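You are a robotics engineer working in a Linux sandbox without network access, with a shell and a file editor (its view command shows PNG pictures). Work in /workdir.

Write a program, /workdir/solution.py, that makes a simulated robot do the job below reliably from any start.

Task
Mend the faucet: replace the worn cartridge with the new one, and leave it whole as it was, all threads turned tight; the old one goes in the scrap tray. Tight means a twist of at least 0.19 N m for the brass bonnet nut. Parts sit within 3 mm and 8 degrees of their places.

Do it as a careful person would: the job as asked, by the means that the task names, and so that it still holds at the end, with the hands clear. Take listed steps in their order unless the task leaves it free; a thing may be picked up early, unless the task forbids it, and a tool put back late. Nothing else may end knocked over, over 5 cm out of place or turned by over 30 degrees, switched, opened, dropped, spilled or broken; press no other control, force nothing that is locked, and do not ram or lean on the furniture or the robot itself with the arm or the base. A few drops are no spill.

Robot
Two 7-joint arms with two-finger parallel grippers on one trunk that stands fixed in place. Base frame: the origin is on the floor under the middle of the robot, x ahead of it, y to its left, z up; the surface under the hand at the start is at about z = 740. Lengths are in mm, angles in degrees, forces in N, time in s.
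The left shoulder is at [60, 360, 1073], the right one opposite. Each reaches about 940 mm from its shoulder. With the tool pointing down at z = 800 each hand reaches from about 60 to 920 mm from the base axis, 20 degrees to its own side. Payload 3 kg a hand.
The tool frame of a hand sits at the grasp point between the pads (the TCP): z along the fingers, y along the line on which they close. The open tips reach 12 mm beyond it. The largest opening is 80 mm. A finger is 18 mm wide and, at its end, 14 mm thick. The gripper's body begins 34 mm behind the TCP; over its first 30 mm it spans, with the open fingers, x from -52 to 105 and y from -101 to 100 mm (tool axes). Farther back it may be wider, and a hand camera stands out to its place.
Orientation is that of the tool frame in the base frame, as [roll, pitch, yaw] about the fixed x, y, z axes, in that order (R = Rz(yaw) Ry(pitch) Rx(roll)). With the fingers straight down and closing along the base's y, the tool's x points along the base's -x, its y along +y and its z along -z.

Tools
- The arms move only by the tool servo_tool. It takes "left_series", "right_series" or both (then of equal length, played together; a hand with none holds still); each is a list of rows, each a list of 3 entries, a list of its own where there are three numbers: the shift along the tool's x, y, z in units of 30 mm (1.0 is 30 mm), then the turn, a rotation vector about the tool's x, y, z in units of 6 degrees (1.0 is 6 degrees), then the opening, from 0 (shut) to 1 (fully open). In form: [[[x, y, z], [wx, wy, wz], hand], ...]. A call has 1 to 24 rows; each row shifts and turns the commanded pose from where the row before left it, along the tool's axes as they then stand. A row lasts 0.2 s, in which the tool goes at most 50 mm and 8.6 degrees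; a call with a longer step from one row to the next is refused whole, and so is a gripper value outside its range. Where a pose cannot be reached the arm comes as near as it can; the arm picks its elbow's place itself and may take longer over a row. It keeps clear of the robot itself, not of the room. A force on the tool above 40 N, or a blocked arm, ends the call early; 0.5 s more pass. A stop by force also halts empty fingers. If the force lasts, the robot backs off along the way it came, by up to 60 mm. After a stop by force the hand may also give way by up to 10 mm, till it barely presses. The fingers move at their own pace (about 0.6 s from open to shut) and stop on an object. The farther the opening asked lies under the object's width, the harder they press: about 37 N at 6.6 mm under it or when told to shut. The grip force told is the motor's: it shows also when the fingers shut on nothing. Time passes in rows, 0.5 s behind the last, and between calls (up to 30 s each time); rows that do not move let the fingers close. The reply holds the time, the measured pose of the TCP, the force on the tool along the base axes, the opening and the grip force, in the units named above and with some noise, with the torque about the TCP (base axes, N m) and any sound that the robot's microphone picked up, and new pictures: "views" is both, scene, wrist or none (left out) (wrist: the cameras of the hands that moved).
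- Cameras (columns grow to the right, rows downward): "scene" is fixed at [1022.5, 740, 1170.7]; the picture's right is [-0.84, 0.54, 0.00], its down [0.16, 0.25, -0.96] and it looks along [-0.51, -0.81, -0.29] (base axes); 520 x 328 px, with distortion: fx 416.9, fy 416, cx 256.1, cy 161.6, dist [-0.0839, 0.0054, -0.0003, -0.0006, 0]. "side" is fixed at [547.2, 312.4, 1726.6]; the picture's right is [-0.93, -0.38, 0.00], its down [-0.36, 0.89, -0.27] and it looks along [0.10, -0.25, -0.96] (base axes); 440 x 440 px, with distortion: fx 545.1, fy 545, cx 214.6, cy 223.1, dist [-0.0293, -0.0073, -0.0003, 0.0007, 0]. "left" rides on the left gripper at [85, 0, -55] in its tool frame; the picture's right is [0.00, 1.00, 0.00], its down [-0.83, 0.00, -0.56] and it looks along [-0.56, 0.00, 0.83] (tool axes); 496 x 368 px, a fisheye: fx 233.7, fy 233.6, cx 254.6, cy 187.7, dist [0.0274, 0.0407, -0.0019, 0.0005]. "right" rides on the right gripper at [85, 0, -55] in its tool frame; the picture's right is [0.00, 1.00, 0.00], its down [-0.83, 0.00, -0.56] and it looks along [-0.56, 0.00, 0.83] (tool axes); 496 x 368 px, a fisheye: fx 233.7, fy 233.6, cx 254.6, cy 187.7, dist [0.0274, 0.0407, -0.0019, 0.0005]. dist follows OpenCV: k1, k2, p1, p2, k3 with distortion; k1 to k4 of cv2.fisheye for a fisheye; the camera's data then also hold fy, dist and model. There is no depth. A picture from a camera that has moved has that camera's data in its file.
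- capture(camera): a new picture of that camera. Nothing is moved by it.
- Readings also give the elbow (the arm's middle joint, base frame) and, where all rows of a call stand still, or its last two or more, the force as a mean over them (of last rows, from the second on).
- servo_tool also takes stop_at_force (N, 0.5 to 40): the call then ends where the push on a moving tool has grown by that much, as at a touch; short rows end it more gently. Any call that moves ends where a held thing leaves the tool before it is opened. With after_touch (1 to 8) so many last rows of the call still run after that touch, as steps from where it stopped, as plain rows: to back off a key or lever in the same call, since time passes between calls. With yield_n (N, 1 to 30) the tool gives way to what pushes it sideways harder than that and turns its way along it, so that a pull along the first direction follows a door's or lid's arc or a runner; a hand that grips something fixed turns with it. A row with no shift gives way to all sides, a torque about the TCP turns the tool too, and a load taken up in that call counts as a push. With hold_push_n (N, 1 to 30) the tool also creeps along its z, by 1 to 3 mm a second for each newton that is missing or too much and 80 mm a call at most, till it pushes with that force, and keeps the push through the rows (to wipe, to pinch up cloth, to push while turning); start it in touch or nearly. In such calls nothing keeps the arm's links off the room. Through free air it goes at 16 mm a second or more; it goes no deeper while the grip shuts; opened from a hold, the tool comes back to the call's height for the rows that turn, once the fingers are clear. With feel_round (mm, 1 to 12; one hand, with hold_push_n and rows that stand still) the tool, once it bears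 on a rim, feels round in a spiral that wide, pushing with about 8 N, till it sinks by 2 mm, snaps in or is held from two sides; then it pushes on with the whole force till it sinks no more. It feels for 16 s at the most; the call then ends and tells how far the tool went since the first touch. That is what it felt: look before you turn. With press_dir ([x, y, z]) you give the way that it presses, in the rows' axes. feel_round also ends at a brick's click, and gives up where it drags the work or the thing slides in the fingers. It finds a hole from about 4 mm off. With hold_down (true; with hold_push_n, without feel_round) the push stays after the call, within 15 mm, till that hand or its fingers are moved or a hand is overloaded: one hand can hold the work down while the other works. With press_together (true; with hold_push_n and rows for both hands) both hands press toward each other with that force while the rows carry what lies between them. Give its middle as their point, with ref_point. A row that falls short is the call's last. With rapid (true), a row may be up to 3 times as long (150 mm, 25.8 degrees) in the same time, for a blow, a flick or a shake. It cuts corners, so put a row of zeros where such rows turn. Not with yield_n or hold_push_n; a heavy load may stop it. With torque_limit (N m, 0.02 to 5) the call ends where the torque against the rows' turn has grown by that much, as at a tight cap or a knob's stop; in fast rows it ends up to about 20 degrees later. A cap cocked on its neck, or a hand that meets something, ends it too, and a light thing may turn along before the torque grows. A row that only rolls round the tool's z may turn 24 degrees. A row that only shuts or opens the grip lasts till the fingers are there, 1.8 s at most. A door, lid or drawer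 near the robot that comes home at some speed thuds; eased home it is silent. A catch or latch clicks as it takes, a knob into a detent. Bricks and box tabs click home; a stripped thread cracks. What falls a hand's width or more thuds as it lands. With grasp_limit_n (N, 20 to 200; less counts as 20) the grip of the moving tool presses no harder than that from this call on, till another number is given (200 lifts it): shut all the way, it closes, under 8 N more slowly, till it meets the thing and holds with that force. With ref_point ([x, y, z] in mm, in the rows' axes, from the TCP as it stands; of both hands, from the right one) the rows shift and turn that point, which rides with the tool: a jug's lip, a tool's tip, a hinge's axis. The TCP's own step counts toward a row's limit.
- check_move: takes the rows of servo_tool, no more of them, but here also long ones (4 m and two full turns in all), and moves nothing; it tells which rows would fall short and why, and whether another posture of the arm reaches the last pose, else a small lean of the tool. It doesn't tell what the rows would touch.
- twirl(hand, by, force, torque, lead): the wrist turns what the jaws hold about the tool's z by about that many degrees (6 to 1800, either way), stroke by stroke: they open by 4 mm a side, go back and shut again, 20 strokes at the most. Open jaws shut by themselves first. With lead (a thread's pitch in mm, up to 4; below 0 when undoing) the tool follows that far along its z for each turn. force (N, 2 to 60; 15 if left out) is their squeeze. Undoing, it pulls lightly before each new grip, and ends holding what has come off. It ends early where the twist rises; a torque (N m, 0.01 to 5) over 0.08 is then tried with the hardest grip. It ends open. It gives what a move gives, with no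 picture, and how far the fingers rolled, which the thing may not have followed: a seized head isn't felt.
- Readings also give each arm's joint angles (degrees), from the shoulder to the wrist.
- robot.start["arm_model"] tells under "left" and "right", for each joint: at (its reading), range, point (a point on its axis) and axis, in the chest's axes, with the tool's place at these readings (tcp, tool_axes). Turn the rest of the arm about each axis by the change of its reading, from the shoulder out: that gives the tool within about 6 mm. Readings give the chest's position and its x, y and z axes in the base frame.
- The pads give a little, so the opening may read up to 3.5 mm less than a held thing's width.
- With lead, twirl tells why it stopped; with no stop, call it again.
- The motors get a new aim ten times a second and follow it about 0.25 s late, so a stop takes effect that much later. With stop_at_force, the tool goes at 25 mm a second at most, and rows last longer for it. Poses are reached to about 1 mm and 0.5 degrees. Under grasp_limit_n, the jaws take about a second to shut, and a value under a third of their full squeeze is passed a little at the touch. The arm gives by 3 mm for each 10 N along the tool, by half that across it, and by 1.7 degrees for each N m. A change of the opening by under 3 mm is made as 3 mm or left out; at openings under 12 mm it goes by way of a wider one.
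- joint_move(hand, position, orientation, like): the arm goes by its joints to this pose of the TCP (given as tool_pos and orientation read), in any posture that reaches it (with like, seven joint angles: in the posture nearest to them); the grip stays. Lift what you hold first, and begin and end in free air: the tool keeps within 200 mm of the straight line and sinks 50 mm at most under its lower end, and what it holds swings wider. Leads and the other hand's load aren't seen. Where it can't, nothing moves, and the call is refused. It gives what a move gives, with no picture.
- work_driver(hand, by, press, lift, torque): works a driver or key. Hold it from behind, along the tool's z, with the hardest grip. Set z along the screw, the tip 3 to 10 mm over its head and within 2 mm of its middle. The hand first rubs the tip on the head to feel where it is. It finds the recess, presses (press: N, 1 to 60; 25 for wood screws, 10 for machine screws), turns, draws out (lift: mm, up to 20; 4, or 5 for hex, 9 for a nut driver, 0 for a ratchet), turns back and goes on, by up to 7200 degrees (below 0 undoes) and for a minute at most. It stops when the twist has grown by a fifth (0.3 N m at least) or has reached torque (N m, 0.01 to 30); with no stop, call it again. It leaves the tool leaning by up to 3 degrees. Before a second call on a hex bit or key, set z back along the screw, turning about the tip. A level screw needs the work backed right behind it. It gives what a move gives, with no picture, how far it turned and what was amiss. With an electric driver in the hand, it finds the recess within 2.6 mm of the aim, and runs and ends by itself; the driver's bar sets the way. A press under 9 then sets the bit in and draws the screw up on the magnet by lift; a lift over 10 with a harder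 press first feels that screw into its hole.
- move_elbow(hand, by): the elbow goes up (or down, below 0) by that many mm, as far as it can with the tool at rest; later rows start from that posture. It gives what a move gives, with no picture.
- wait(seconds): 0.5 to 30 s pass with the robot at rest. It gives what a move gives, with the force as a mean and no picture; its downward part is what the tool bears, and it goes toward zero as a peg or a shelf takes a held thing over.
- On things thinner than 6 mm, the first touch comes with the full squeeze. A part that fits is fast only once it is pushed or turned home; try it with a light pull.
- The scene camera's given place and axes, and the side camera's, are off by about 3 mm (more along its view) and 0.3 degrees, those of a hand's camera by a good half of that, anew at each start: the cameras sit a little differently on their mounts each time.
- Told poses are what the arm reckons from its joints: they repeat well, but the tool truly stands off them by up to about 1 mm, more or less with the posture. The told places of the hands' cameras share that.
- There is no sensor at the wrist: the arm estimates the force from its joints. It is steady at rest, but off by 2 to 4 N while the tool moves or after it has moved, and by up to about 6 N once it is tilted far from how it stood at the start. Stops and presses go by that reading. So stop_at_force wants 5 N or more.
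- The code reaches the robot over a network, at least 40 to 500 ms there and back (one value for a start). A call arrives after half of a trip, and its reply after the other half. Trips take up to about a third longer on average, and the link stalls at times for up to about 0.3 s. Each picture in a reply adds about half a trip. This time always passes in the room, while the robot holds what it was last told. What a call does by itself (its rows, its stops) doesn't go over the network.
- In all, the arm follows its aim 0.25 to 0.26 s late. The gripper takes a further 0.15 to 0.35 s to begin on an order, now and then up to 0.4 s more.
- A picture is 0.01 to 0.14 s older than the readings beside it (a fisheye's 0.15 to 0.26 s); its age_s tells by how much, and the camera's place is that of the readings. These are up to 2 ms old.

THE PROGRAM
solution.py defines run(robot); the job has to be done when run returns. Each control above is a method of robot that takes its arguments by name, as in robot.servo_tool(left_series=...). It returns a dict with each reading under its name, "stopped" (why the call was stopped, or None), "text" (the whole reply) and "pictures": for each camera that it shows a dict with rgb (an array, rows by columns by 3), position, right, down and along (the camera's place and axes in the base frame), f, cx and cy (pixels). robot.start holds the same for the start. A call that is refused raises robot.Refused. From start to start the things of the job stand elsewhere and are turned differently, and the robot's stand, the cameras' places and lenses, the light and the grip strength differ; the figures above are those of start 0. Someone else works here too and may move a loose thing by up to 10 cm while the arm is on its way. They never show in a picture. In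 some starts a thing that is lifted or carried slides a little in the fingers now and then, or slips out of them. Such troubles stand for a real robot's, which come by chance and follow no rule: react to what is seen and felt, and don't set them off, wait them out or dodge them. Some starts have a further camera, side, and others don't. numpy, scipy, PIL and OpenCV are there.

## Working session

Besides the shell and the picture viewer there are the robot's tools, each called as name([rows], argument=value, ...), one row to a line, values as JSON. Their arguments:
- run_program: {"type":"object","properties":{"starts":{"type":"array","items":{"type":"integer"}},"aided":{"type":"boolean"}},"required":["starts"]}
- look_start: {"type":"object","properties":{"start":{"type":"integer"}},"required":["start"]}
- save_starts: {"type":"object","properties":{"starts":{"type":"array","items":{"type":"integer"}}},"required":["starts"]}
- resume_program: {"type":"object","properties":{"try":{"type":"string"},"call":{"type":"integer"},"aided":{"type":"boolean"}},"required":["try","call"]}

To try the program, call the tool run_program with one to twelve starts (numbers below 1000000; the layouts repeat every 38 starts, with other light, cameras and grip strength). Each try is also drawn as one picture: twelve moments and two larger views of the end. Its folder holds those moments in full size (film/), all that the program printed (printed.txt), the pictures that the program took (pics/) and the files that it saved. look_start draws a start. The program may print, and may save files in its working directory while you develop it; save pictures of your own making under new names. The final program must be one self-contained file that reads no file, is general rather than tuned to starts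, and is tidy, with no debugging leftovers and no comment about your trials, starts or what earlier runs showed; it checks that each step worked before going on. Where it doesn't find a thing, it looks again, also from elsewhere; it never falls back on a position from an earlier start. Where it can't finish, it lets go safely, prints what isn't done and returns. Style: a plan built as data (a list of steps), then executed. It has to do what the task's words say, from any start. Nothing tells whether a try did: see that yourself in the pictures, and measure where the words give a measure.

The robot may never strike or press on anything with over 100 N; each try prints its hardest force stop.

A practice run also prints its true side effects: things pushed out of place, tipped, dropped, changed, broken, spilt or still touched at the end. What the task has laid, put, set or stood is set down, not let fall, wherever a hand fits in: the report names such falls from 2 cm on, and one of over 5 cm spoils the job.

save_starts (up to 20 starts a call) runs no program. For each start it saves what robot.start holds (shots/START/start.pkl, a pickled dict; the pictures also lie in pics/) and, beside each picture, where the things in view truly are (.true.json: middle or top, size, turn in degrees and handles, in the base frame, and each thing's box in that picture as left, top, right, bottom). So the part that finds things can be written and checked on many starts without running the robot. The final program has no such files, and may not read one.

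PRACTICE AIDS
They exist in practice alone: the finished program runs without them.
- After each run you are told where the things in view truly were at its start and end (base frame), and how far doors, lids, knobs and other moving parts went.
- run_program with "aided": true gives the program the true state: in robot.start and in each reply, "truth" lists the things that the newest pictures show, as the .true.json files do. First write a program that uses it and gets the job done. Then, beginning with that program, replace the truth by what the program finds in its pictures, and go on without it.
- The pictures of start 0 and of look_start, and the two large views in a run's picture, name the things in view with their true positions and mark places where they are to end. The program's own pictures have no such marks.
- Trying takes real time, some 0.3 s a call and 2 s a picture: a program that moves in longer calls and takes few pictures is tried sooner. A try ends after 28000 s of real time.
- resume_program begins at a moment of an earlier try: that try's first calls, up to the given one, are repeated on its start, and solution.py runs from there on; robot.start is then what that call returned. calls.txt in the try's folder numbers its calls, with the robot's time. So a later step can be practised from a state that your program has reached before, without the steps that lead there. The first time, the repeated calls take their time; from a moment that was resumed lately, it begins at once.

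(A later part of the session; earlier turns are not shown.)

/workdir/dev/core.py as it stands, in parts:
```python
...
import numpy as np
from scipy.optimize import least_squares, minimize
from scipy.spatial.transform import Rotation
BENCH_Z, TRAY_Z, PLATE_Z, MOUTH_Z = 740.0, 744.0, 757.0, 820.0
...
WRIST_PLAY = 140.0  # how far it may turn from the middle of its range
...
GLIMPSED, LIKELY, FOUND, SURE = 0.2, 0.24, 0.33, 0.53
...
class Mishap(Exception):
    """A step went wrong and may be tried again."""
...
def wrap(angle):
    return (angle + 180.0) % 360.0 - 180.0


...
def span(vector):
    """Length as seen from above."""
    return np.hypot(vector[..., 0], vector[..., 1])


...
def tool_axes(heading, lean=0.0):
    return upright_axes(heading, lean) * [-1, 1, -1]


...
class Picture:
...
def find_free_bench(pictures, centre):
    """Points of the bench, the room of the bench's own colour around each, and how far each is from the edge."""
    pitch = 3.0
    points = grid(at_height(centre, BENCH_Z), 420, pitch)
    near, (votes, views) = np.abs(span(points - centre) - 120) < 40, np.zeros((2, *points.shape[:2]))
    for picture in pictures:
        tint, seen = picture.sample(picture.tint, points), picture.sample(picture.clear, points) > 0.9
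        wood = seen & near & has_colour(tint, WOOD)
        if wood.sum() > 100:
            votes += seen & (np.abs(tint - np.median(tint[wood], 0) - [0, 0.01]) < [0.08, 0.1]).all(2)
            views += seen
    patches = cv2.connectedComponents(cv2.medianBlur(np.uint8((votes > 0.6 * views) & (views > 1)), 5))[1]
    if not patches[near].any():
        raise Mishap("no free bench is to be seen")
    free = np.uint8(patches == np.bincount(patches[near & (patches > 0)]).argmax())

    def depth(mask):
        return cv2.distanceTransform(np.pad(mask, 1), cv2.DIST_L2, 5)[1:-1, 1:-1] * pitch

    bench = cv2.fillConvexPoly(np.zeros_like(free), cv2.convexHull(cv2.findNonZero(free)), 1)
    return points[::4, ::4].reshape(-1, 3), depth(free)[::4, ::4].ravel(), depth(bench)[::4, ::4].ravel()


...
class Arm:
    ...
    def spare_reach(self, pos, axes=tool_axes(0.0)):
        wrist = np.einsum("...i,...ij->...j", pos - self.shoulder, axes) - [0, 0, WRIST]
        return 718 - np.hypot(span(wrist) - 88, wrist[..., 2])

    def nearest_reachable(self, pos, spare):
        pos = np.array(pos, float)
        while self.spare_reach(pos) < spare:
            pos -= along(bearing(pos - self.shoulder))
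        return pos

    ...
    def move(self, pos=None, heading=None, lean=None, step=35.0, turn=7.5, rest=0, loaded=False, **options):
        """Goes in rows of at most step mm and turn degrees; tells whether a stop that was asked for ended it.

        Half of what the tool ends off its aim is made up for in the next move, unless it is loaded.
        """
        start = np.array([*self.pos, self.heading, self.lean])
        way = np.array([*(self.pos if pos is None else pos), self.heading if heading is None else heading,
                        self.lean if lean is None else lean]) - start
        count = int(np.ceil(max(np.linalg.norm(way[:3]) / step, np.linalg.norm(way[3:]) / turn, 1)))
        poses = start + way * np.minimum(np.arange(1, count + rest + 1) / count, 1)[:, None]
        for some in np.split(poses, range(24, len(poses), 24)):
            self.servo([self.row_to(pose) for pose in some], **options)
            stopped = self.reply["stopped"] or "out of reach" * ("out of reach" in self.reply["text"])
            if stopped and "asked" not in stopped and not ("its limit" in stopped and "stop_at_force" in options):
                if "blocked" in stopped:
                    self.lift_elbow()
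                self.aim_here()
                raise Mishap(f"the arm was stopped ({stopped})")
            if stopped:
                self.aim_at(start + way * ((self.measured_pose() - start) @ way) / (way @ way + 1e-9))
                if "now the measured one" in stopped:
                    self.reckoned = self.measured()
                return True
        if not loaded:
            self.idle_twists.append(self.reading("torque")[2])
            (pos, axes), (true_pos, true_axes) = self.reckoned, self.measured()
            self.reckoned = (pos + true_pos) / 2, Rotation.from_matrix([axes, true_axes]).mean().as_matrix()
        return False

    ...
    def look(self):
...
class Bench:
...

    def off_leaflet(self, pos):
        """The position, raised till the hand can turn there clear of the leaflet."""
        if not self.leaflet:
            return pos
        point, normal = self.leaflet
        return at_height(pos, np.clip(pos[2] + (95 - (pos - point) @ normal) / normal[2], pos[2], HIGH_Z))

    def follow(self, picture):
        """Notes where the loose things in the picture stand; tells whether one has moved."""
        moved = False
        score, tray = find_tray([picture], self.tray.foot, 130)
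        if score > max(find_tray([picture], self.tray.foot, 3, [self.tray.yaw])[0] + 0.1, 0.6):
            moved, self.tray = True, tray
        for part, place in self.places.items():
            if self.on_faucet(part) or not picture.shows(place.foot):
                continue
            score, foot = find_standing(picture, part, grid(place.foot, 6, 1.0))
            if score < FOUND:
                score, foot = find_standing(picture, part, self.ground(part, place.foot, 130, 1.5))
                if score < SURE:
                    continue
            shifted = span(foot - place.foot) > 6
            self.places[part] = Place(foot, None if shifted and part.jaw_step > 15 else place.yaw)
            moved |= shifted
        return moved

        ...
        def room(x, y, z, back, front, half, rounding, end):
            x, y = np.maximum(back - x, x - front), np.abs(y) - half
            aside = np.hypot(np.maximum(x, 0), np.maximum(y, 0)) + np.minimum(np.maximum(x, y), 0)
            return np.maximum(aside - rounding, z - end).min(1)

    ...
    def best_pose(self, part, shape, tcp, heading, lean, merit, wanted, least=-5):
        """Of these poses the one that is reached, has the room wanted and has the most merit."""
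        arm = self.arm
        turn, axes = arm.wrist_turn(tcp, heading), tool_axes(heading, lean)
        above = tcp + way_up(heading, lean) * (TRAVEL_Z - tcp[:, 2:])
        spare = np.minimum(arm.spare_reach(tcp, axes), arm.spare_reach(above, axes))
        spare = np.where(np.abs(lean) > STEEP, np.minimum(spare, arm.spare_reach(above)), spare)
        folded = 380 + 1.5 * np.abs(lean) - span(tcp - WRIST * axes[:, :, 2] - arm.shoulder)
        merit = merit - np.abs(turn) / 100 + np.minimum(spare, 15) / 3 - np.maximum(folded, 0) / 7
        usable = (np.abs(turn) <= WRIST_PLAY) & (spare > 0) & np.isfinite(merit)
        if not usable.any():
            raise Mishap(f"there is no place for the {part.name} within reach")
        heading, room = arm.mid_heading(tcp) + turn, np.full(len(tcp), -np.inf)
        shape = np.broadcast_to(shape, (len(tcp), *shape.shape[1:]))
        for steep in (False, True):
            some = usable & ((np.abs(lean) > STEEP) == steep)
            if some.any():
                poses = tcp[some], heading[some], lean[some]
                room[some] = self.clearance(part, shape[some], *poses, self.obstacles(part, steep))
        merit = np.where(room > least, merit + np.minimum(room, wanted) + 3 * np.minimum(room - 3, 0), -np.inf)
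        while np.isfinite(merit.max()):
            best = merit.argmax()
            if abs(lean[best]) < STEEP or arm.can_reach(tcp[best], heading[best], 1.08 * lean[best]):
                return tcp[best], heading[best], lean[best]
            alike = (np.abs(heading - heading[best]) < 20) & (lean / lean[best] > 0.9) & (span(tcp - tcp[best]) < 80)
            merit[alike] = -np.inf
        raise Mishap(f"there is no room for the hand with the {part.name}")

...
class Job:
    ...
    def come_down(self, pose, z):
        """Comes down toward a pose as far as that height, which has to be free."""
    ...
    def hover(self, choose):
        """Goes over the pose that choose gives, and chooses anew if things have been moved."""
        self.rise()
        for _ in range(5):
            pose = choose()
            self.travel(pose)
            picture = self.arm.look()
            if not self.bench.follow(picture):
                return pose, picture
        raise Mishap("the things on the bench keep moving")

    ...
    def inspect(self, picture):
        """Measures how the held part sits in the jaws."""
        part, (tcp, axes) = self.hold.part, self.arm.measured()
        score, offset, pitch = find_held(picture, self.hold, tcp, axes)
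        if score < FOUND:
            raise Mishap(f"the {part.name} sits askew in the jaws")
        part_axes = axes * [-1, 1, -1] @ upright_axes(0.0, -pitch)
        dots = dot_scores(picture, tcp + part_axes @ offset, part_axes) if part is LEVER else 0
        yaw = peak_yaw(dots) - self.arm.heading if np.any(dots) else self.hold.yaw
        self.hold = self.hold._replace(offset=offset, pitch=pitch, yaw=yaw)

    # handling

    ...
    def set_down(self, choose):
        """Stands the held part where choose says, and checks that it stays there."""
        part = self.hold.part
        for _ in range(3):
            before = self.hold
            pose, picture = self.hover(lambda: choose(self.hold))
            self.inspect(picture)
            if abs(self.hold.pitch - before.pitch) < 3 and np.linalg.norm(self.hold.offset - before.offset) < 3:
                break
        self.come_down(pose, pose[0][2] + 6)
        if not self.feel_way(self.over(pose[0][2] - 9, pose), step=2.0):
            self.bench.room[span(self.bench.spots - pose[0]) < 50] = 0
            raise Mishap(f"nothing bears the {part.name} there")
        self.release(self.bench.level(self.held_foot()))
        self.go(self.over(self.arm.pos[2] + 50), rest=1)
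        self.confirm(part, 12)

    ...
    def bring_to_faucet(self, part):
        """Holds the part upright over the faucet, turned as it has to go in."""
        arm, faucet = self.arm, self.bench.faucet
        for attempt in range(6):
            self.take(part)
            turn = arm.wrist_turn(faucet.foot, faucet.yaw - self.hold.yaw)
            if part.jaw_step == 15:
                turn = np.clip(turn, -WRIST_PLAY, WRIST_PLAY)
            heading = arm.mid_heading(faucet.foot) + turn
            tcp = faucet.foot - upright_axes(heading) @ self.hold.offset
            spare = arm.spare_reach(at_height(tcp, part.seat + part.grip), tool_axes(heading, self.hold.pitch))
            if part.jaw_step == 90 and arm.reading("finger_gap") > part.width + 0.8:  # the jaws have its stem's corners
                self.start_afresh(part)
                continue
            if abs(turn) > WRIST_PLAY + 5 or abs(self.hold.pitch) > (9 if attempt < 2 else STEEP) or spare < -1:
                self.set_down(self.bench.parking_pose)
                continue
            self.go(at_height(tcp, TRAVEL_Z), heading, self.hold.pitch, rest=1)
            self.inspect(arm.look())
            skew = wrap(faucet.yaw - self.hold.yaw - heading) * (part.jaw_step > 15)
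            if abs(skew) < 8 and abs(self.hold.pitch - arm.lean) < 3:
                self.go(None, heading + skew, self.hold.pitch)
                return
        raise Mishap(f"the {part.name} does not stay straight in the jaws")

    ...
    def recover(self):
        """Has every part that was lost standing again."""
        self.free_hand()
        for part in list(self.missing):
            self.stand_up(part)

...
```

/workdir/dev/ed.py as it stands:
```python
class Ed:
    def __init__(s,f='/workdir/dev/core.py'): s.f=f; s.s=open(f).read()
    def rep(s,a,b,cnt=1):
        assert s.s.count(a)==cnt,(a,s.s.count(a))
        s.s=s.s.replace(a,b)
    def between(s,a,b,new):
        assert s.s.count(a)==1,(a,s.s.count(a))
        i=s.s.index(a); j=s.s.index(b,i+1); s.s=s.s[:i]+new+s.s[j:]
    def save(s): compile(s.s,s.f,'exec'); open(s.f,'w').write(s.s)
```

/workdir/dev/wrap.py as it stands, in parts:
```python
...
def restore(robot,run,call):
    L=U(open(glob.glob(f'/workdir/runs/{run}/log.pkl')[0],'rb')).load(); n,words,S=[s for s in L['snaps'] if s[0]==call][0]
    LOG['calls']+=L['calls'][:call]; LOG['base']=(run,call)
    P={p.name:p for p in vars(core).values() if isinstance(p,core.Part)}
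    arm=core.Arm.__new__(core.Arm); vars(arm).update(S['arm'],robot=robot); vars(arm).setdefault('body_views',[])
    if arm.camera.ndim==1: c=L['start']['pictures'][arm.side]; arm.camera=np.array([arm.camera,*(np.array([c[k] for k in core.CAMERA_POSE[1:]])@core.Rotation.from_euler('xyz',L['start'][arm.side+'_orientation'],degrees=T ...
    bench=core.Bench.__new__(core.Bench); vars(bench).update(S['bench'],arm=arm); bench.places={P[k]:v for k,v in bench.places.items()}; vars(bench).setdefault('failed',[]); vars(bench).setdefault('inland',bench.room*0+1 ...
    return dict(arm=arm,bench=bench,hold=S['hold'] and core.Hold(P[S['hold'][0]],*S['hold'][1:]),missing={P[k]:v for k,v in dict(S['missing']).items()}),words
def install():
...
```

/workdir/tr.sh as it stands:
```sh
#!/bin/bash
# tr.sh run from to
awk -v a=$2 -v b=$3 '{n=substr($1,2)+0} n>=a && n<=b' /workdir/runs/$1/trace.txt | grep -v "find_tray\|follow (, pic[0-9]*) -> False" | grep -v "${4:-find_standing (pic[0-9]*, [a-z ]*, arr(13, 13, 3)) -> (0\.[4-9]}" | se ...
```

```bash
cd /workdir; cat > e1.py <<'EOF'
import sys; sys.path.insert(0,'dev')
from ed import Ed
e=Ed()
# 1. parts that are not seen in the jaws
e.rep('''        """Measures how the held part sits in the jaws."""
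''','''        """Measures how the held part sits in the jaws; tells whether it shows near where it should."""
''')
e.rep('''        if score < FOUND:
            raise Mishap(f"the {part.name} sits askew in the jaws")
''','''        if score < FOUND:
            return False
''')
e.rep('''        self.hold = self.hold._replace(offset=offset, pitch=pitch, yaw=yaw)
''','''        self.hold = self.hold._replace(offset=offset, pitch=pitch, yaw=yaw)
        return True
''')
e.rep('''            self.inspect(picture)
            if abs(self.hold.pitch - before.pitch) < 3 and np.linalg.norm(self.hold.offset - before.offset) < 3:
                break
        self.come_down(pose, pose[0][2] + 6)
''','''            seen = self.inspect(picture)
            if seen and abs(self.hold.pitch - before.pitch) < 3 and np.linalg.norm(self.hold.offset - before.offset) < 3:
                break
        self.come_down(pose, pose[0][2] + (6 if seen else 30))
'''.replace('''if seen and abs(self.hold.pitch - before.pitch) < 3 and np.linalg.norm(self.hold.offset - before.offset) < 3:''','''if seen and max(abs(self.hold.pitch - before.pitch), np.linalg.norm(self.hold.offset - before.offset)) < 3:'''))
e.rep('''            self.inspect(arm.look())
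            skew =''','''            if not self.inspect(arm.look()):
                self.set_down(self.bench.parking_pose)
                continue
            skew =''')
# 2. finger tips over free bench
e.rep('from scipy.optimize import','from scipy.ndimage import map_coordinates\nfrom scipy.optimize import')
e.rep('''    return points[::4, ::4].reshape(-1, 3), depth(free)[::4, ::4].ravel(), depth(bench)[::4, ::4].ravel()''',
'''    return points[::4, ::4], depth(free)[::4, ::4], depth(bench)[::4, ::4]''')
e.rep('''    def off_leaflet(self, pos):''','''    def room_at(self, points):
        """How much free bench there is round each of these points."""
        x, y, _ = (points - self.spots[0, 0]).T / span(self.spots[0, 1] - self.spots[0, 0])
        return map_coordinates(self.room, [y, x], order=1)

    def off_leaflet(self, pos):''')
e.rep('''        usable = (np.abs(turn) <= WRIST_PLAY)''','''        tips = [tcp + side * (shape[:, 0, 2:3] - 6) * axes[:, :, 1] for side in (1, -1)]
        merit -= np.maximum(14 - np.minimum(*map(self.room_at, tips)), 0) * (tcp[:, 2] < BENCH_Z + 42)
        usable = (np.abs(turn) <= WRIST_PLAY)''')
# 3. ways that stay within reach
e.rep('''    def nearest_reachable(self, pos, spare):
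        pos = np.array(pos, float)
        while self.spare_reach(pos) < spare:
''','''    def nearest_reachable(self, pos, spare, axes=tool_axes(0.0)):
        pos = np.array(pos, float)
        while self.spare_reach(pos, axes) < spare:
''')
e.rep('''        for some in np.split(poses, range(24, len(poses), 24)):
''','''        spare = min(8, *(self.spare_reach(end[:3], tool_axes(*end[3:])) - 0.5 for end in (start, start + way)))
        for pose in poses:  # a leaning hand that turns swings its wrist outward
            pose[:3] = self.nearest_reachable(pose[:3], spare, tool_axes(*pose[3:]))
        for some in np.split(poses, range(24, len(poses), 24)):
''')
e.rep('''        for _ in range(5):
            try:
                job.recover()''','''        for _ in range(7):
            try:
                job.recover()''')
# 4. weak sightings
e.rep('''shifted = span(foot - place.foot) > 6''','''shifted = span(foot - place.foot) > (6 if score > SURE else 10)''')
e.save()
w=Ed('/workdir/dev/wrap.py')
w.rep("""    return dict(arm=arm,bench=bench,hold""","""    if bench.spots.ndim==2: n=int(len(bench.spots)**.5+.5); bench.spots=bench.spots.reshape(n,n,3); bench.room=bench.room.reshape(n,n); bench.inland=bench.inland.reshape(n,n)
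    return dict(arm=arm,bench=bench,hold""")
w.save()
EOF
python3 e1.py; awk 'length>120' dev/core.py; grep -n "spots\b" dev/core.py; ls runs | tail -30; grep -n "STEP\|PRINT\|UNDER" runs/065_start19/trace.txt runs/065_start16/trace.txt runs/065_start11/trace.txt | cut -c1-190
```

```text
827:        self.spots, self.room, self.inland = find_free_bench(pictures, faucet.foot)
855:        x, y, _ = (points - self.spots[0, 0]).T / span(self.spots[0, 1] - self.spots[0, 0])
972:        spots = np.outer([*part.waists, middle_height(part)], UP)
974:            spots[:2] = HANDLE[6], 20 * UP
978:        middles = back[:, None] * UP - np.einsum("nij,nj->ni", held, spots[spot] - middle_height(part) * UP)
982:        cost += 0.7 * np.maximum(width - np.where(spots[spot, 0], 0, 2 * part.radius), 0) + 25 * askew ** 2
1000:    def free_spots(self, part, radius):
1005:        away = span(self.spots - self.faucet.foot)
1006:        apart = np.min([span(self.spots - place.foot) for place in self.places.values()], 0, initial=90)
1009:        free = (self.room > radius + 10) & (away > 100) & (away < 300) & ~inside(self.spots, self.tray, TRAY_HALF)
1010:        return self.spots[free], merit[free]
1022:        spots, merit = self.free_spots(part, part.radius)
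1023:        spot, turn = (a.ravel() for a in np.meshgrid(range(len(spots)), np.arange(-180.0, 180.0, 30.0)))
1026:        merit += self.regrasp_merit(part, shape, spots[spot] + part.grip * UP, heading, 0.0)
1027:        tcp = spots[spot] - upright_axes(heading) @ hold.offset
1033:        spots, merit = self.free_spots(part, middle_height(part) + 5)
1034:        spot, heading = (a.ravel() for a in np.meshgrid(range(len(spots)), np.arange(0.0, 360.0, 20.0)))
1035:        tcp, merit = spots[spot] + catch.height * UP - tool_axes(heading, catch.lean) @ middle * [1, 1, 0], merit[spot]
1355:            self.bench.room[span(self.bench.spots - pose[0]) < 50] = 0
061_start125
061_start126
061_start127
061_start128
061_start129
061_start130
061_start131
062_start132
062_start133
062_start134
062_start135
062_start136
062_start137
062_start138
062_start139
062_start140
062_start141
062_start142
062_start143
063_start134
063_start138
064_start0
065_start1
065_start11
065_start12
065_start138
065_start16
065_start19
065_start5
065_start7
runs/065_start19/trace.txt:1:[0] STEP find the faucet, the tray and the new cartridge
runs/065_start19/trace.txt:29:[26] STEP take off the lever
runs/065_start19/trace.txt:64:[44] STEP take off the dome
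runs/065_start19/trace.txt:94:[61] STEP unscrew the nut
runs/065_start19/trace.txt:178:[114] STEP take off the ring
runs/065_start19/trace.txt:208:[131] STEP put the worn cartridge in the tray
runs/065_start19/trace.txt:239:[148] STEP push in the new cartridge
runs/065_start19/trace.txt:328:[180] STEP put the ring back
runs/065_start19/trace.txt:330:[180] PRINT UNDER none ring
runs/065_start19/trace.txt:354:[189] PRINT While trying to put the ring back: something is in the way of the hand.
runs/065_start19/trace.txt:355:[189] STEP put the ring back
runs/065_start19/trace.txt:375:[198] PRINT While trying to put the ring back: something is in the way of the hand.
runs/065_start19/trace.txt:376:[198] STEP put the ring back
runs/065_start19/trace.txt:412:[217] STEP put the nut back
runs/065_start19/trace.txt:414:[217] PRINT UNDER none nut
runs/065_start19/trace.txt:449:[235] STEP tighten the nut
runs/065_start19/trace.txt:512:[286] STEP push the dome back on
runs/065_start19/trace.txt:514:[286] PRINT UNDER none dome
runs/065_start19/trace.txt:551:[306] STEP push the lever back on
runs/065_start19/trace.txt:553:[306] PRINT UNDER none lever
runs/065_start19/trace.txt:588:[326] STEP take the hand away
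runs/065_start19/trace.txt:591:[328] PRINT The faucet is mended.
runs/065_start16/trace.txt:1:[0] STEP find the faucet, the tray and the new cartridge
runs/065_start16/trace.txt:29:[26] STEP take off the lever
runs/065_start16/trace.txt:66:[44] STEP take off the dome
runs/065_start16/trace.txt:95:[61] STEP unscrew the nut
runs/065_start16/trace.txt:169:[112] STEP take off the ring
runs/065_start16/trace.txt:215:[131] STEP put the worn cartridge in the tray
runs/065_start16/trace.txt:249:[148] STEP push in the new cartridge
runs/065_start16/trace.txt:330:[176] STEP put the ring back
runs/065_start16/trace.txt:346:[176] PRINT UNDER ring 123 -30
runs/065_start16/trace.txt:374:[193] UNDER placed
runs/065_start16/trace.txt:421:[209] PRINT While trying to put the ring back: the arm was stopped (out of reach).
runs/065_start16/trace.txt:422:[209] STEP put the ring back
runs/065_start16/trace.txt:489:[241] STEP put the nut back
runs/065_start16/trace.txt:494:[241] PRINT UNDER nut 134 -21
runs/065_start16/trace.txt:518:[253] PRINT While trying to put the nut back: the arm was stopped (out of reach).
runs/065_start16/trace.txt:519:[253] STEP put the nut back
runs/065_start16/trace.txt:534:[257] PRINT While trying to put the nut back: the arm was stopped (stopped in row 7 (right hand): the held thing left the tool; the commanded pose is now the m
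runs/065_start16/trace.txt:553:[276] PRINT While trying to put the nut back: the arm was stopped (out of reach).
runs/065_start16/trace.txt:565:[285] PRINT While trying to put the nut back: the arm was stopped (out of reach).
runs/065_start16/trace.txt:577:[294] PRINT While trying to put the nut back: the arm was stopped (out of reach).
runs/065_start16/trace.txt:579:[295] PRINT Not done: put the nut back; tighten the nut; push the dome back on; push the lever back on; take the hand away.
runs/065_start11/trace.txt:1:[0] STEP find the faucet, the tray and the new cartridge
runs/065_start11/trace.txt:29:[26] STEP take off the lever
runs/065_start11/trace.txt:68:[44] STEP take off the dome
runs/065_start11/trace.txt:95:[58] PRINT While trying to take off the dome: something is in the way of the hand.
runs/065_start11/trace.txt:96:[58] STEP take off the dome
runs/065_start11/trace.txt:110:[61] PRINT While trying to take off the dome: the dome sits askew in the jaws.
runs/065_start11/trace.txt:111:[61] STEP take off the dome
runs/065_start11/trace.txt:124:[63] PRINT While trying to take off the dome: the dome sits askew in the jaws.
runs/065_start11/trace.txt:125:[63] STEP take off the dome
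runs/065_start11/trace.txt:138:[65] PRINT While trying to take off the dome: the dome sits askew in the jaws.
runs/065_start11/trace.txt:139:[65] STEP take off the dome
runs/065_start11/trace.txt:152:[67] PRINT While trying to take off the dome: the dome sits askew in the jaws.
runs/065_start11/trace.txt:164:[69] PRINT While letting go: the dome sits askew in the jaws.
runs/065_start11/trace.txt:165:[69] PRINT Not done: take off the dome; unscrew the nut; take off the ring; put the worn cartridge in the tray; push in the new cartridge; put the ring back; p
```

```bash
cd /workdir; cat solution.py; ./tr.sh 065_start16 241 296 | cut -c1-180 | head -70
```

```text
import sys; sys.path.insert(0,'/workdir/dev')
import under
def run(robot): under.run(robot)
[241] find_standing (pic241, ring) -> (0.43, [583.29 -23.24 840.  ])
[241] STEP put the nut back
[241] > lower_onto_faucet (, nut)
[241] best_pose (, nut, [[710.51  37.58 772.  ]], [-52.1], [-24.], [0.], 10, 2) -> ([710.51  37.58 772.  ], -52.10, -24.00)
[241] best_pose (, nut, [[692.89  55.32 772.  ]], [-52.1], [-24.], [0.], 10, 2) -> ([692.89  55.32 772.  ], -52.10, -24.00)
[241] best_pose (, nut, 10, 3) -> ([586.62 218.28 772.  ], 214.81, -24.00)
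[241] PRINT UNDER nut 134 -21
[241] > take (, nut)
[242]    mv1 t438.4 [583.2, -23.0, 934.5] [-179.8, -2.4, 119.6] F[-0.2, 0.7, -0.4] Tz0.09 g49.0   
[243]    mv24 t443.9 [546.6, 106.5, 934.5] [179.9, -16.5, -61.6] F[-0.2, 0.3, 1.4] Tz0.2 g71.0   
[244]    mv14 t447.4 [526.5, 176.2, 935.0] [179.7, -24.0, 35.0] F[-0.9, 0.3, -0.4] Tz-0.04 g71.0   
[246]    mv3 t449.3 [559.0, 199.7, 847.1] [179.7, -24.0, 34.9] F[-1.7, -1.4, -1.6] Tz-0.01 g71.0   
[247]    mv11 t452.2 [573.3, 209.7, 807.2] [179.8, -24.0, 34.9] F[-2.3, -0.9, -1.4] Tz0.07 g71.0 {'saf': 7}  
[249]    mv1 t453.6 [569.8, 207.1, 807.4] [-179.9, -23.9, 34.8] F[-2.2, -0.6, -1.4] Tz0.03 g71.0   
[250]    mv10 t456.3 [582.9, 216.5, 771.4] [-179.8, -23.7, 34.7] F[-2.3, -1.0, -0.6] Tz0.0 g71.0 {'saf': 7}  
[250] > grip (, nut)
[251]    mv1 t458.1 [583.3, 216.1, 771.6] [-179.9, -23.8, 34.7] F[-2.0, -1.2, -1.0] Tz-0.02 g48.0   
[252]    mv6 t460.1 [523.5, 174.2, 934.3] [-179.9, -24.1, 34.7] F[0.1, -2.2, -1.8] Tz0.14 g48.0   [(62.0, 923.0)]
[253]    mv24 t465.0 [647.0, 71.6, 934.6] [-180.0, -23.9, -106.8] F[1.9, 1.8, -1.7] Tz0.16 g48.0   [(-79.0, 924.0)]
[253] PRINT While trying to put the nut back: the arm was stopped (out of reach).
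[253] STEP put the nut back
[253] > lower_onto_faucet (, nut)
[253] > take (, nut)
[253] > set_down (, )
[253] best_pose (, nut, 28) -> ([763.48  23.99 772.  ], 133.20, -24.00)
[254]    mv10 t468.4 [713.4, 77.2, 935.4] [179.7, -24.0, -46.8] F[-1.6, -1.1, -1.1] Tz0.28 g48.0   [(-19.0, 924.0)]
[255] find_standing (pic255, lever) -> (0.00, None)
[255] find_standing (pic255, lever) -> (0.21, [511.9 169.9 740. ])
[255] find_held (pic255, Hold(nut,[ -0.  -0. -32.],p-24.0,y1110.0), [713.4  77.2 935.4]) -> (0.65, [ -0.11  -0.04 -31.7 ], -23.94) 0.8s
[255] Hold(nut,[ -0.11  -0.04 -31.7 ],p-23.9,y1110.0)
[256]    mv3 t471.6 [734.0, 54.4, 867.3] [179.8, -24.0, -46.8] F[0.3, 1.0, -1.5] Tz0.07 g48.0   [(-19.0, 856.0)]
[257]    mv24 t473.4 [741.1, 47.3, 843.9] [-179.8, -23.8, -47.0] F[0.4, 0.8, 0.8] Tz0.18 g26.0 {'saf': 7} STOP row 7 : the held thing left the tool; the commanded pose is now the m
[257] PRINT While trying to put the nut back: the arm was stopped (row 7 : the held thing left the tool; the commanded pose is now the measured one).
[258]    mv1 t475.0 [741.4, 47.1, 843.6] [-179.8, -23.7, -47.0] F[0.2, -0.7, -0.3] Tz0.33 g79.5   
[258] > stand_up (, nut)
[258] > locate (, nut)
[259]    mv3 t476.4 [713.2, 76.8, 934.3] [-179.8, -23.7, -47.0] F[0.7, -1.3, -0.4] Tz0.18 g79.5   
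[260]    mv13 t479.9 [747.4, 51.0, 935.0] [180.0, 0.2, 30.9] F[1.2, 2.7, -3.1] Tz0.22 g79.5   
[262]    mv15 t484.2 [764.3, 8.6, 935.2] [179.9, -0.1, -62.5] F[0.4, 0.6, 0.3] Tz0.14 g79.5   
[264]    mv14 t488.0 [703.0, 24.0, 935.6] [-179.9, 0.1, -148.9] F[0.5, 0.4, -0.1] Tz0.07 g79.5   
[266]    mv14 t491.8 [717.7, 85.5, 934.7] [179.9, -0.3, 124.0] F[-0.2, -0.6, -1.3] Tz0.07 g79.5   
[267] find_lying ((pic261, pic263, pic265, pic267), nut) -> (0.40, Pose([729.21 155.17 760.9 ] tilt178 top>111 x[-1.    0.03  0.01])) 1.6s
[268]    mv5 t495.4 [666.6, 160.9, 934.9] [-179.9, 0.0, 130.5] F[-0.3, -0.6, 1.4] Tz0.15 g79.5   
[270]    mv14 t499.2 [693.4, 127.8, 935.4] [-179.9, 0.0, -142.4] F[1.3, 1.2, 0.3] Tz-0.01 g79.5   
[272]    mv14 t503.0 [719.4, 93.6, 935.2] [180.0, 0.0, -55.2] F[-1.4, 1.0, -0.9] Tz0.04 g79.5   
[274]    mv15 t507.3 [694.2, 128.3, 934.8] [180.0, 0.0, 37.8] F[1.3, -0.2, 0.6] Tz0.1 g79.5   
[275] find_lying ((pic269, pic271, pic273, pic275), nut) -> (0.42, Pose([728.47 155.13 759.6 ] tilt179 top>19 x[-1.    0.07 -0.02])) 1.5s
[275] > tip (, nut, Pose([728.47 155.13 759.6 ] tilt179 top>19 x[-1.    0.07 -0.02]))
[275] best_pose (, nut, 10) -> ([727.68 154.61 768.98], 36.00, 16)
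[275] lying_grasp (, nut, Pose([728.47 155.13 759.6 ] tilt179 top>19 x[-1.    0.07 -0.02])) -> (([727.68 154.61 768.98], 36.00, 16), Catch(nut,[ 1.68 -0.04  9.28],up[ 0.26 -0.01  0
[276]    mv24 t511.8 [692.2, 126.9, 934.7] [179.8, 1.5, 19.4] F[1.0, -0.6, -0.5] Tz0.13 g65.5   
[276] PRINT While trying to put the nut back: the arm was stopped (out of reach).
[276] > stand_up (, nut)
[276] > locate (, nut)
[277]    mv5 t513.5 [693.9, 128.0, 935.4] [-179.8, -0.1, 37.7] F[0.4, 0.1, -1.7] Tz0.18 g65.5   
[279]    mv15 t517.5 [718.9, 94.0, 935.1] [179.9, 0.3, -55.3] F[-0.7, -0.7, -0.7] Tz0.08 g65.5   
[281]    mv14 t521.4 [692.8, 127.1, 934.5] [-179.9, 0.2, -142.6] F[1.6, -3.5, 0.5] Tz0.06 g65.5   
[283]    mv14 t525.2 [667.4, 161.7, 935.2] [-180.0, -0.1, 130.5] F[0.8, -0.8, 1.5] Tz0.18 g65.5   
[284] find_lying ((pic278, pic280, pic282, pic284), nut) -> (0.42, Pose([728.55 155.52 760.21] tilt178 top>119 x[-1.    0.02  0.02])) 1.6s
[284] > tip (, nut, Pose([728.55 155.52 760.21] tilt178 top>119 x[-1.    0.02  0.02]))
[284] best_pose (, nut, 10) -> ([727.99 154.83 769.59], 216.00, -16)
[284] lying_grasp (, nut, Pose([728.55 155.52 760.21] tilt178 top>119 x[-1.    0.02  0.02])) -> (([727.99 154.83 769.59], 216.00, -16), Catch(nut,[-1.76 -0.23  9.25],up[-0.27 -0.04
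[285]    mv24 t530.9 [668.8, 154.9, 934.6] [180.0, -2.4, 175.0] F[-0.8, -0.9, 0.4] Tz0.0 g65.5   
[285] PRINT While trying to put the nut back: the arm was stopped (out of reach).
[285] > stand_up (, nut)
[285] > locate (, nut)
[286]    mv8 t533.2 [667.0, 162.1, 935.1] [180.0, -0.2, 130.4] F[-1.0, 0.2, 0.4] Tz0.15 g65.5   
[288]    mv14 t537.0 [693.0, 127.8, 934.7] [179.8, 0.1, -142.2] F[-1.1, 0.2, -0.4] Tz0.18 g65.5   
[290]    mv14 t540.8 [718.8, 94.2, 934.8] [179.8, -0.3, -55.4] F[-0.6, 1.0, -1.7] Tz0.16 g65.5   
[292]    mv15 t544.8 [694.0, 128.8, 934.8] [179.9, 0.1, 37.6] F[0.8, 1.2, 0.1] Tz0.15 g65.5   
```

run_program(starts=[11,16,19], aided=true)

```text
start 11: the program ran to its end; ended at 3748 s after 889 calls; force stops 0; side effects: mixer dome on the floor; picture: runs/066_start11/film.png
truly, at the start (base frame, mm): new cartridge middle [466.0, 35.0, 777.0], turned 142.0 degrees; faucet lever middle [530.0, -80.0, 879.0], turned -180.0 degrees; chrome dome middle [495.0, -80.0, 834.0], turned -180.0 degrees; scrap tray top [687.0, -52.0, 744.0], turned -168.0 degrees; faucet leaflet middle [665.0, -285.0, 873.0], turned 179.0 degrees; cover plate middle [786.0, -629.0, 869.0], turned 90.0 degrees; cover plate middle [786.0, -629.0, 863.0], turned 89.0 degrees
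truly, at the end (base frame, mm): 
[56] While trying to take off the dome: the arm was stopped (stopped in row 13 (left hand): the held thing left the tool; the commanded pose is now the measured one).
[209] While trying to take off the dome: the dome is not to be seen.
[331] While trying to take off the dome: the arm was stopped (stopped in row 17 (left hand): the arm was blocked; the commanded pose is now the measured one).
[445] While trying to take off the dome: the arm was stopped (stopped in row 12 (left hand): the arm was blocked; the commanded pose is now the measured one).
[780] While trying to take off the dome: the dome is not to be seen.
[887] While trying to take off the dome: the arm was stopped (out of reach).
[888] While trying to take off the dome: the arm was stopped (out of reach).
[889] Not done: take off the dome; unscrew the nut; take off the ring; put the worn cartridge in the tray; push in the new cartridge; put the ring back; put the nut back; tighten the nut; push the dome back

start 16: the program ran to its end; ended at 3277 s after 1073 calls; force stops 0; side effects: mixer lever on the floor; picture: runs/066_start16/film.png
truly, at the start (base frame, mm): new cartridge middle [490.0, -99.0, 777.0], turned 22.0 degrees; faucet lever middle [608.0, 0.0, 879.0], turned -135.0 degrees; chrome dome middle [583.0, -25.0, 834.0], turned -135.0 degrees; scrap tray top [418.0, -14.0, 744.0], turned 85.0 degrees; blue liner tile middle [710.0, 286.0, 748.0], turned -45.0 degrees; scrap tray middle [418.0, -14.0, 752.0], turned 85.0 degrees; blue liner tile middle [805.0, 190.0, 748.0], turned -45.0 degrees; green tile middle [729.0, 356.0, 745.0], turned -135.0 degrees; faucet leaflet middle [907.0, -129.0, 873.0], turned -149.0 degrees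; patterned tile middle [785.0, 300.0, 745.0], turned 45.0 degrees; long white tile middle [859.0, 226.0, 745.0], turned -45.0 degrees; green tile middle [785.0, 412.0, 745.0], turned -135.0 degrees
truly, at the end (base frame, mm): new cartridge middle [585.0, -26.0, 839.0], turned -135.0 degrees; faucet lever middle [-138.0, 575.0, 14.0], turned 30.0 degrees; brass bonnet nut middle [583.0, -25.0, 833.0], turned -137.0 degrees; chrome dome middle [583.0, -25.0, 834.0], turned -135.0 degrees; worn cartridge middle [420.0, -15.0, 781.0], turned -100.0 degrees; scrap tray top [418.0, -14.0, 744.0], turned 85.0 degrees; scrap tray middle [418.0, -14.0, 752.0], turned 85.0 degrees; faucet leaflet middle [907.0, -129.0, 873.0], turned -149.0 degrees
[174] UNDER ring 123 -30
[232] UNDER nut 134 -21
[347] UNDER dome 101 -25
[412] UNDER lever 146 73
[423] While trying to push the lever back on: the arm was stopped (stopped in row 4 (right hand): the held thing left the tool; the commanded pose is now the measured one).
[528] While trying to push the lever back on: the lever is not to be seen.
[640] While trying to push the lever back on: the lever is not to be seen.
[760] While trying to push the lever back on: the lever is not to be seen.
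[848] While trying to push the lever back on: the lever is not to be seen.
[960] While trying to push the lever back on: the lever is not to be seen.
[1072] While trying to push the lever back on: the lever is not to be seen.
[1073] Not done: push the lever back on; take the hand away.

start 19: the program ran to its end; ended at 660 s after 324 calls; force stops 0; side effects: none; picture: runs/066_start19/film.png
truly, at the start (base frame, mm): new cartridge middle [766.0, 123.0, 777.0], turned 154.0 degrees; faucet lever middle [644.0, 36.0, 879.0], turned -135.0 degrees; chrome dome middle [619.0, 11.0, 834.0], turned -135.0 degrees; scrap tray top [650.0, 183.0, 744.0], turned -142.0 degrees; scrap tray middle [650.0, 183.0, 752.0], turned -142.0 degrees; blue liner tile middle [745.0, 321.0, 748.0], turned -45.0 degrees; green tile middle [764.0, 391.0, 745.0], turned -135.0 degrees; blue liner tile middle [841.0, 226.0, 748.0], turned -45.0 degrees; patterned tile middle [820.0, 335.0, 745.0], turned 45.0 degrees; faucet leaflet middle [845.0, -126.0, 873.0], turned -129.0 degrees
truly, at the end (base frame, mm): new cartridge middle [621.0, 9.0, 839.0], turned -135.0 degrees; faucet lever middle [644.0, 35.0, 879.0], turned -135.0 degrees; chrome dome middle [619.0, 11.0, 834.0], turned -136.0 degrees; worn cartridge middle [652.0, 180.0, 781.0], turned -150.0 degrees; scrap tray top [650.0, 183.0, 744.0], turned -142.0 degrees; faucet leaflet middle [845.0, -126.0, 873.0], turned -129.0 degrees; scrap tray middle [650.0, 183.0, 752.0], turned -142.0 degrees; blue liner tile middle [841.0, 226.0, 748.0], turned -45.0 degrees
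[177] UNDER none ring
[196] UNDER none nut
[282] UNDER none dome
[302] UNDER none lever
[324] The faucet is mended.
```

```bash
cd /workdir; ./tr.sh 066_start11 44 70 | cut -c1-200 | head -70; echo ------; ./tr.sh 066_start16 410 436 | cut -c1-200 | head -60
```

```text
[44]    mv1 t79.9 [588.7, 88.4, 760.3] [-179.9, -11.4, 0.2] F[-2.1, -0.6, 1.3] Tz0.06 g60.9   
[45]    mv3 t81.1 [578.5, 87.9, 809.9] [-180.0, -11.4, 0.2] F[-0.6, -0.8, -0.7] Tz0.01 g60.9   
[46] find_standing (pic46, lever) -> (0.51, [590.31  87.92 740.  ])
[46] STEP take off the dome
[46] > take (, dome)
[47]    mv4 t82.8 [552.6, 88.5, 934.4] [-180.0, -11.4, 0.2] F[-2.1, 0.7, 1.1] Tz-0.12 g60.9   
[48]    mv12 t85.9 [495.5, -79.7, 935.2] [-180.0, -0.3, 89.9] F[-2.2, -1.7, 0.1] Tz0.03 g77.9   
[49]    move_elbow [220.8, 249.9, 1335.1] [25.4, 22.5, 21.3, 110.7, -10.8, 48.9, -37.9]
[50]    mv1 t87.9 [495.0, -79.9, 935.5] [179.8, 0.2, 90.1] F[-0.9, -1.4, 0.4] Tz-0.03 g77.9   
[51]    mv3 t89.1 [494.3, -80.3, 853.9] [180.0, -0.1, 90.0] F[-0.2, -0.4, 0.2] Tz-0.01 g77.9   
[52]    mv1 t89.9 [494.8, -80.0, 848.5] [180.0, -0.1, 90.0] F[0.7, -0.7, 0.3] Tz-0.02 g77.9   
[52] > grip (, dome)
[53]    mv1 t91.9 [495.1, -80.0, 848.3] [180.0, -0.1, 90.0] F[0.6, -0.6, 0.5] Tz-0.03 g54.7   
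[54]    mv10 t94.5 [495.3, -80.0, 861.5] [180.0, -0.1, 90.0] F[-0.5, -1.1, -0.4] Tz-0.03 g54.7   ['heard: pop']
[55]    mv3 t95.7 [495.3, -79.5, 934.6] [180.0, -0.1, 90.0] F[-0.9, -1.4, -1.4] Tz0.03 g54.7   
[55] > set_down (, )
[55] best_pose (, dome, 28) -> ([374.98  -7.89 778.  ], 0.07, 0.00)
[56]    mv13 t99.5 [374.7, -7.6, 935.1] [179.9, 0.0, 179.9] F[-1.3, -1.8, -0.3] Tz0.0 g23.8  STOP row 13 : the held thing left the tool; the commanded pose is now the measured one ['heard: thud']
[56] PRINT While trying to take off the dome: the arm was stopped (row 13 : the held thing left the tool; the commanded pose is now the measured one).
[57]    mv1 t101.0 [374.6, -7.7, 935.2] [179.9, 0.0, 180.0] F[-1.8, -2.3, -0.3] Tz-0.04 g79.9   ['heard: thud, thud']
[57] > stand_up (, dome)
[57] > locate (, dome)
[58]    mv7 t103.0 [340.8, -37.5, 935.2] [179.8, -0.2, -144.6] F[-2.6, -0.9, 0.6] Tz-0.04 g79.9   
[60]    mv14 t106.6 [345.7, 26.8, 934.7] [179.9, 0.3, 130.7] F[-1.7, -1.7, 1.7] Tz-0.03 g79.9   
[62]    mv14 t110.3 [408.7, 22.0, 934.9] [-179.9, 0.0, 45.9] F[-1.8, -1.1, 0.2] Tz-0.03 g79.9   
[64]    mv15 t114.2 [404.4, -41.6, 935.2] [-179.9, -0.1, -49.4] F[-2.4, -1.9, 0.9] Tz-0.01 g79.9   
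[65] find_lying ((pic59, pic61, pic63, pic65), dome) -> (0.17, Pose([447.49 -65.54 785.11] tilt89 top>1 x[-0.02 -0.01  1.  ])) 8.0s
[66]    mv6 t124.2 [374.5, -7.9, 1049.6] [-179.9, -0.1, -49.4] F[-2.2, -1.2, 0.9] Tz-0.11 g79.9   
[68]    mv14 t127.8 [374.9, -7.9, 1050.0] [-179.8, 0.0, 40.5] F[-2.4, -1.0, -1.9] Tz-0.09 g79.9   
[70]    mv14 t131.5 [374.9, -7.4, 1050.3] [-179.9, 0.1, 130.7] F[-0.3, -2.8, 0.4] Tz-0.11 g79.9   
------
[410]    mv1 t772.4 [584.3, -24.1, 847.9] [-179.9, -0.7, -45.4] F[1.3, 0.2, 0.5] Tz0.03 g71.0   
[411]    mv3 t773.8 [583.3, -24.4, 897.7] [-179.9, -0.7, -45.5] F[0.9, -1.1, 1.3] Tz0.03 g71.0   
[412] find_standing (pic412, dome) -> (0.56, [583.33 -23.83 810.  ])
[412] STEP push the lever back on
[412] > lower_onto_faucet (, lever)
[412] best_pose (, lever, [[609.28 156.64 761.  ]], [-41.47], [0.], [0.], 10, 2) -> ([609.28 156.64 761.  ], -41.47, 0.00)
[412] best_pose (, lever, [[596.08 142.33 761.  ]], [-35.26], [0.], [0.], 10, 2) -> ([596.08 142.33 761.  ], -35.26, 0.00)
[412] best_pose (, lever, [[603.74 162.37 761.  ]], [-40.25], [0.], [0.], 10, 2) -> ([603.74 162.37 761.  ], -40.25, 0.00)
[412] best_pose (, lever, [[635.45 130.44 761.  ]], [-40.25], [0.], [0.], 10, 2) -> ([635.45 130.44 761.  ], -40.25, 0.00)
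[412] best_pose (, lever, [[571.71 143.25 761.  ]], [344.97], [0.], [0.], 10, 3) -> ([571.71 143.25 761.  ], -15.03, 0.00)
[412] PRINT UNDER lever 146 73
[412] > take (, lever)
[413]    mv2 t775.3 [583.4, -24.4, 934.8] [-179.9, -0.7, -45.4] F[2.0, 1.2, -0.4] Tz0.11 g71.0   
[414]    mv21 t780.1 [571.1, 143.5, 934.9] [-180.0, -0.1, 164.9] F[1.4, 2.0, 0.6] Tz0.2 g68.0   
[416]    mv3 t782.0 [572.0, 143.3, 848.1] [179.9, -0.1, 165.0] F[0.4, -0.2, 1.3] Tz0.1 g68.0   
[417]    mv10 t784.7 [571.8, 143.8, 807.9] [-180.0, -0.1, 165.0] F[-0.9, 1.0, 0.3] Tz0.07 g68.0 {'saf': 7}  
[419]    mv1 t786.3 [571.7, 143.7, 807.8] [-180.0, -0.1, 165.0] F[-0.7, 0.9, 0.1] Tz0.06 g68.0   
[420]    mv12 t789.4 [572.2, 144.0, 760.8] [-180.0, -0.1, 165.0] F[0.8, 0.5, 1.4] Tz0.24 g68.0 {'saf': 7}  
[420] > grip (, lever)
[421]    mv1 t791.2 [571.6, 143.9, 760.7] [180.0, 0.2, 165.0] F[1.3, 0.6, 1.4] Tz0.16 g44.8   
[422]    mv5 t792.9 [571.4, 143.2, 934.3] [-179.9, 0.2, 165.0] F[0.5, 1.5, -2.2] Tz0.22 g44.8   
[423]    mv5 t794.1 [596.1, 158.2, 935.5] [179.9, 0.2, 145.5] F[0.3, 0.7, -0.7] Tz0.19 g5.2  STOP row 4 : the held thing left the tool; the commanded pose is now the measured one ['heard: thud']
[423] PRINT While trying to push the lever back on: the arm was stopped (row 4 : the held thing left the tool; the commanded pose is now the measured one).
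[424]    mv1 t795.6 [595.9, 158.2, 935.4] [179.8, 0.1, 145.5] F[0.3, 0.9, -0.5] Tz0.18 g79.5   ['heard: thud, thud']
[424] > stand_up (, lever)
[424] > locate (, lever)
[425]    mv4 t797.1 [564.8, 190.0, 935.6] [179.8, 0.1, 137.7] F[0.7, 1.0, 1.5] Tz0.22 g79.5   
[427]    mv14 t800.9 [563.5, 127.5, 934.5] [179.8, 0.0, -136.1] F[-0.5, 1.2, -0.4] Tz0.14 g79.5   
[429]    mv14 t804.7 [627.6, 125.6, 935.1] [179.9, -0.2, -49.3] F[0.9, 0.8, 0.0] Tz0.02 g79.5   
[431]    mv15 t808.7 [628.0, 189.5, 935.3] [179.9, 0.1, 43.8] F[1.2, -1.2, -0.2] Tz0.21 g79.5   
[432] find_lying ((pic426, pic428, pic430, pic432), lever) -> (0.18, Pose([716.22 247.23 760.37] tilt80 top>49 x[-0.67  0.67 -0.31])) 6.9s
[433]    mv6 t817.9 [596.9, 158.3, 1049.9] [179.9, 0.1, 43.8] F[-0.7, -0.7, 0.1] Tz0.15 g79.5   
[435]    mv14 t821.7 [596.1, 158.1, 1049.9] [-179.8, 0.2, -45.9] F[-1.1, 2.1, -0.9] Tz0.18 g79.5   
```

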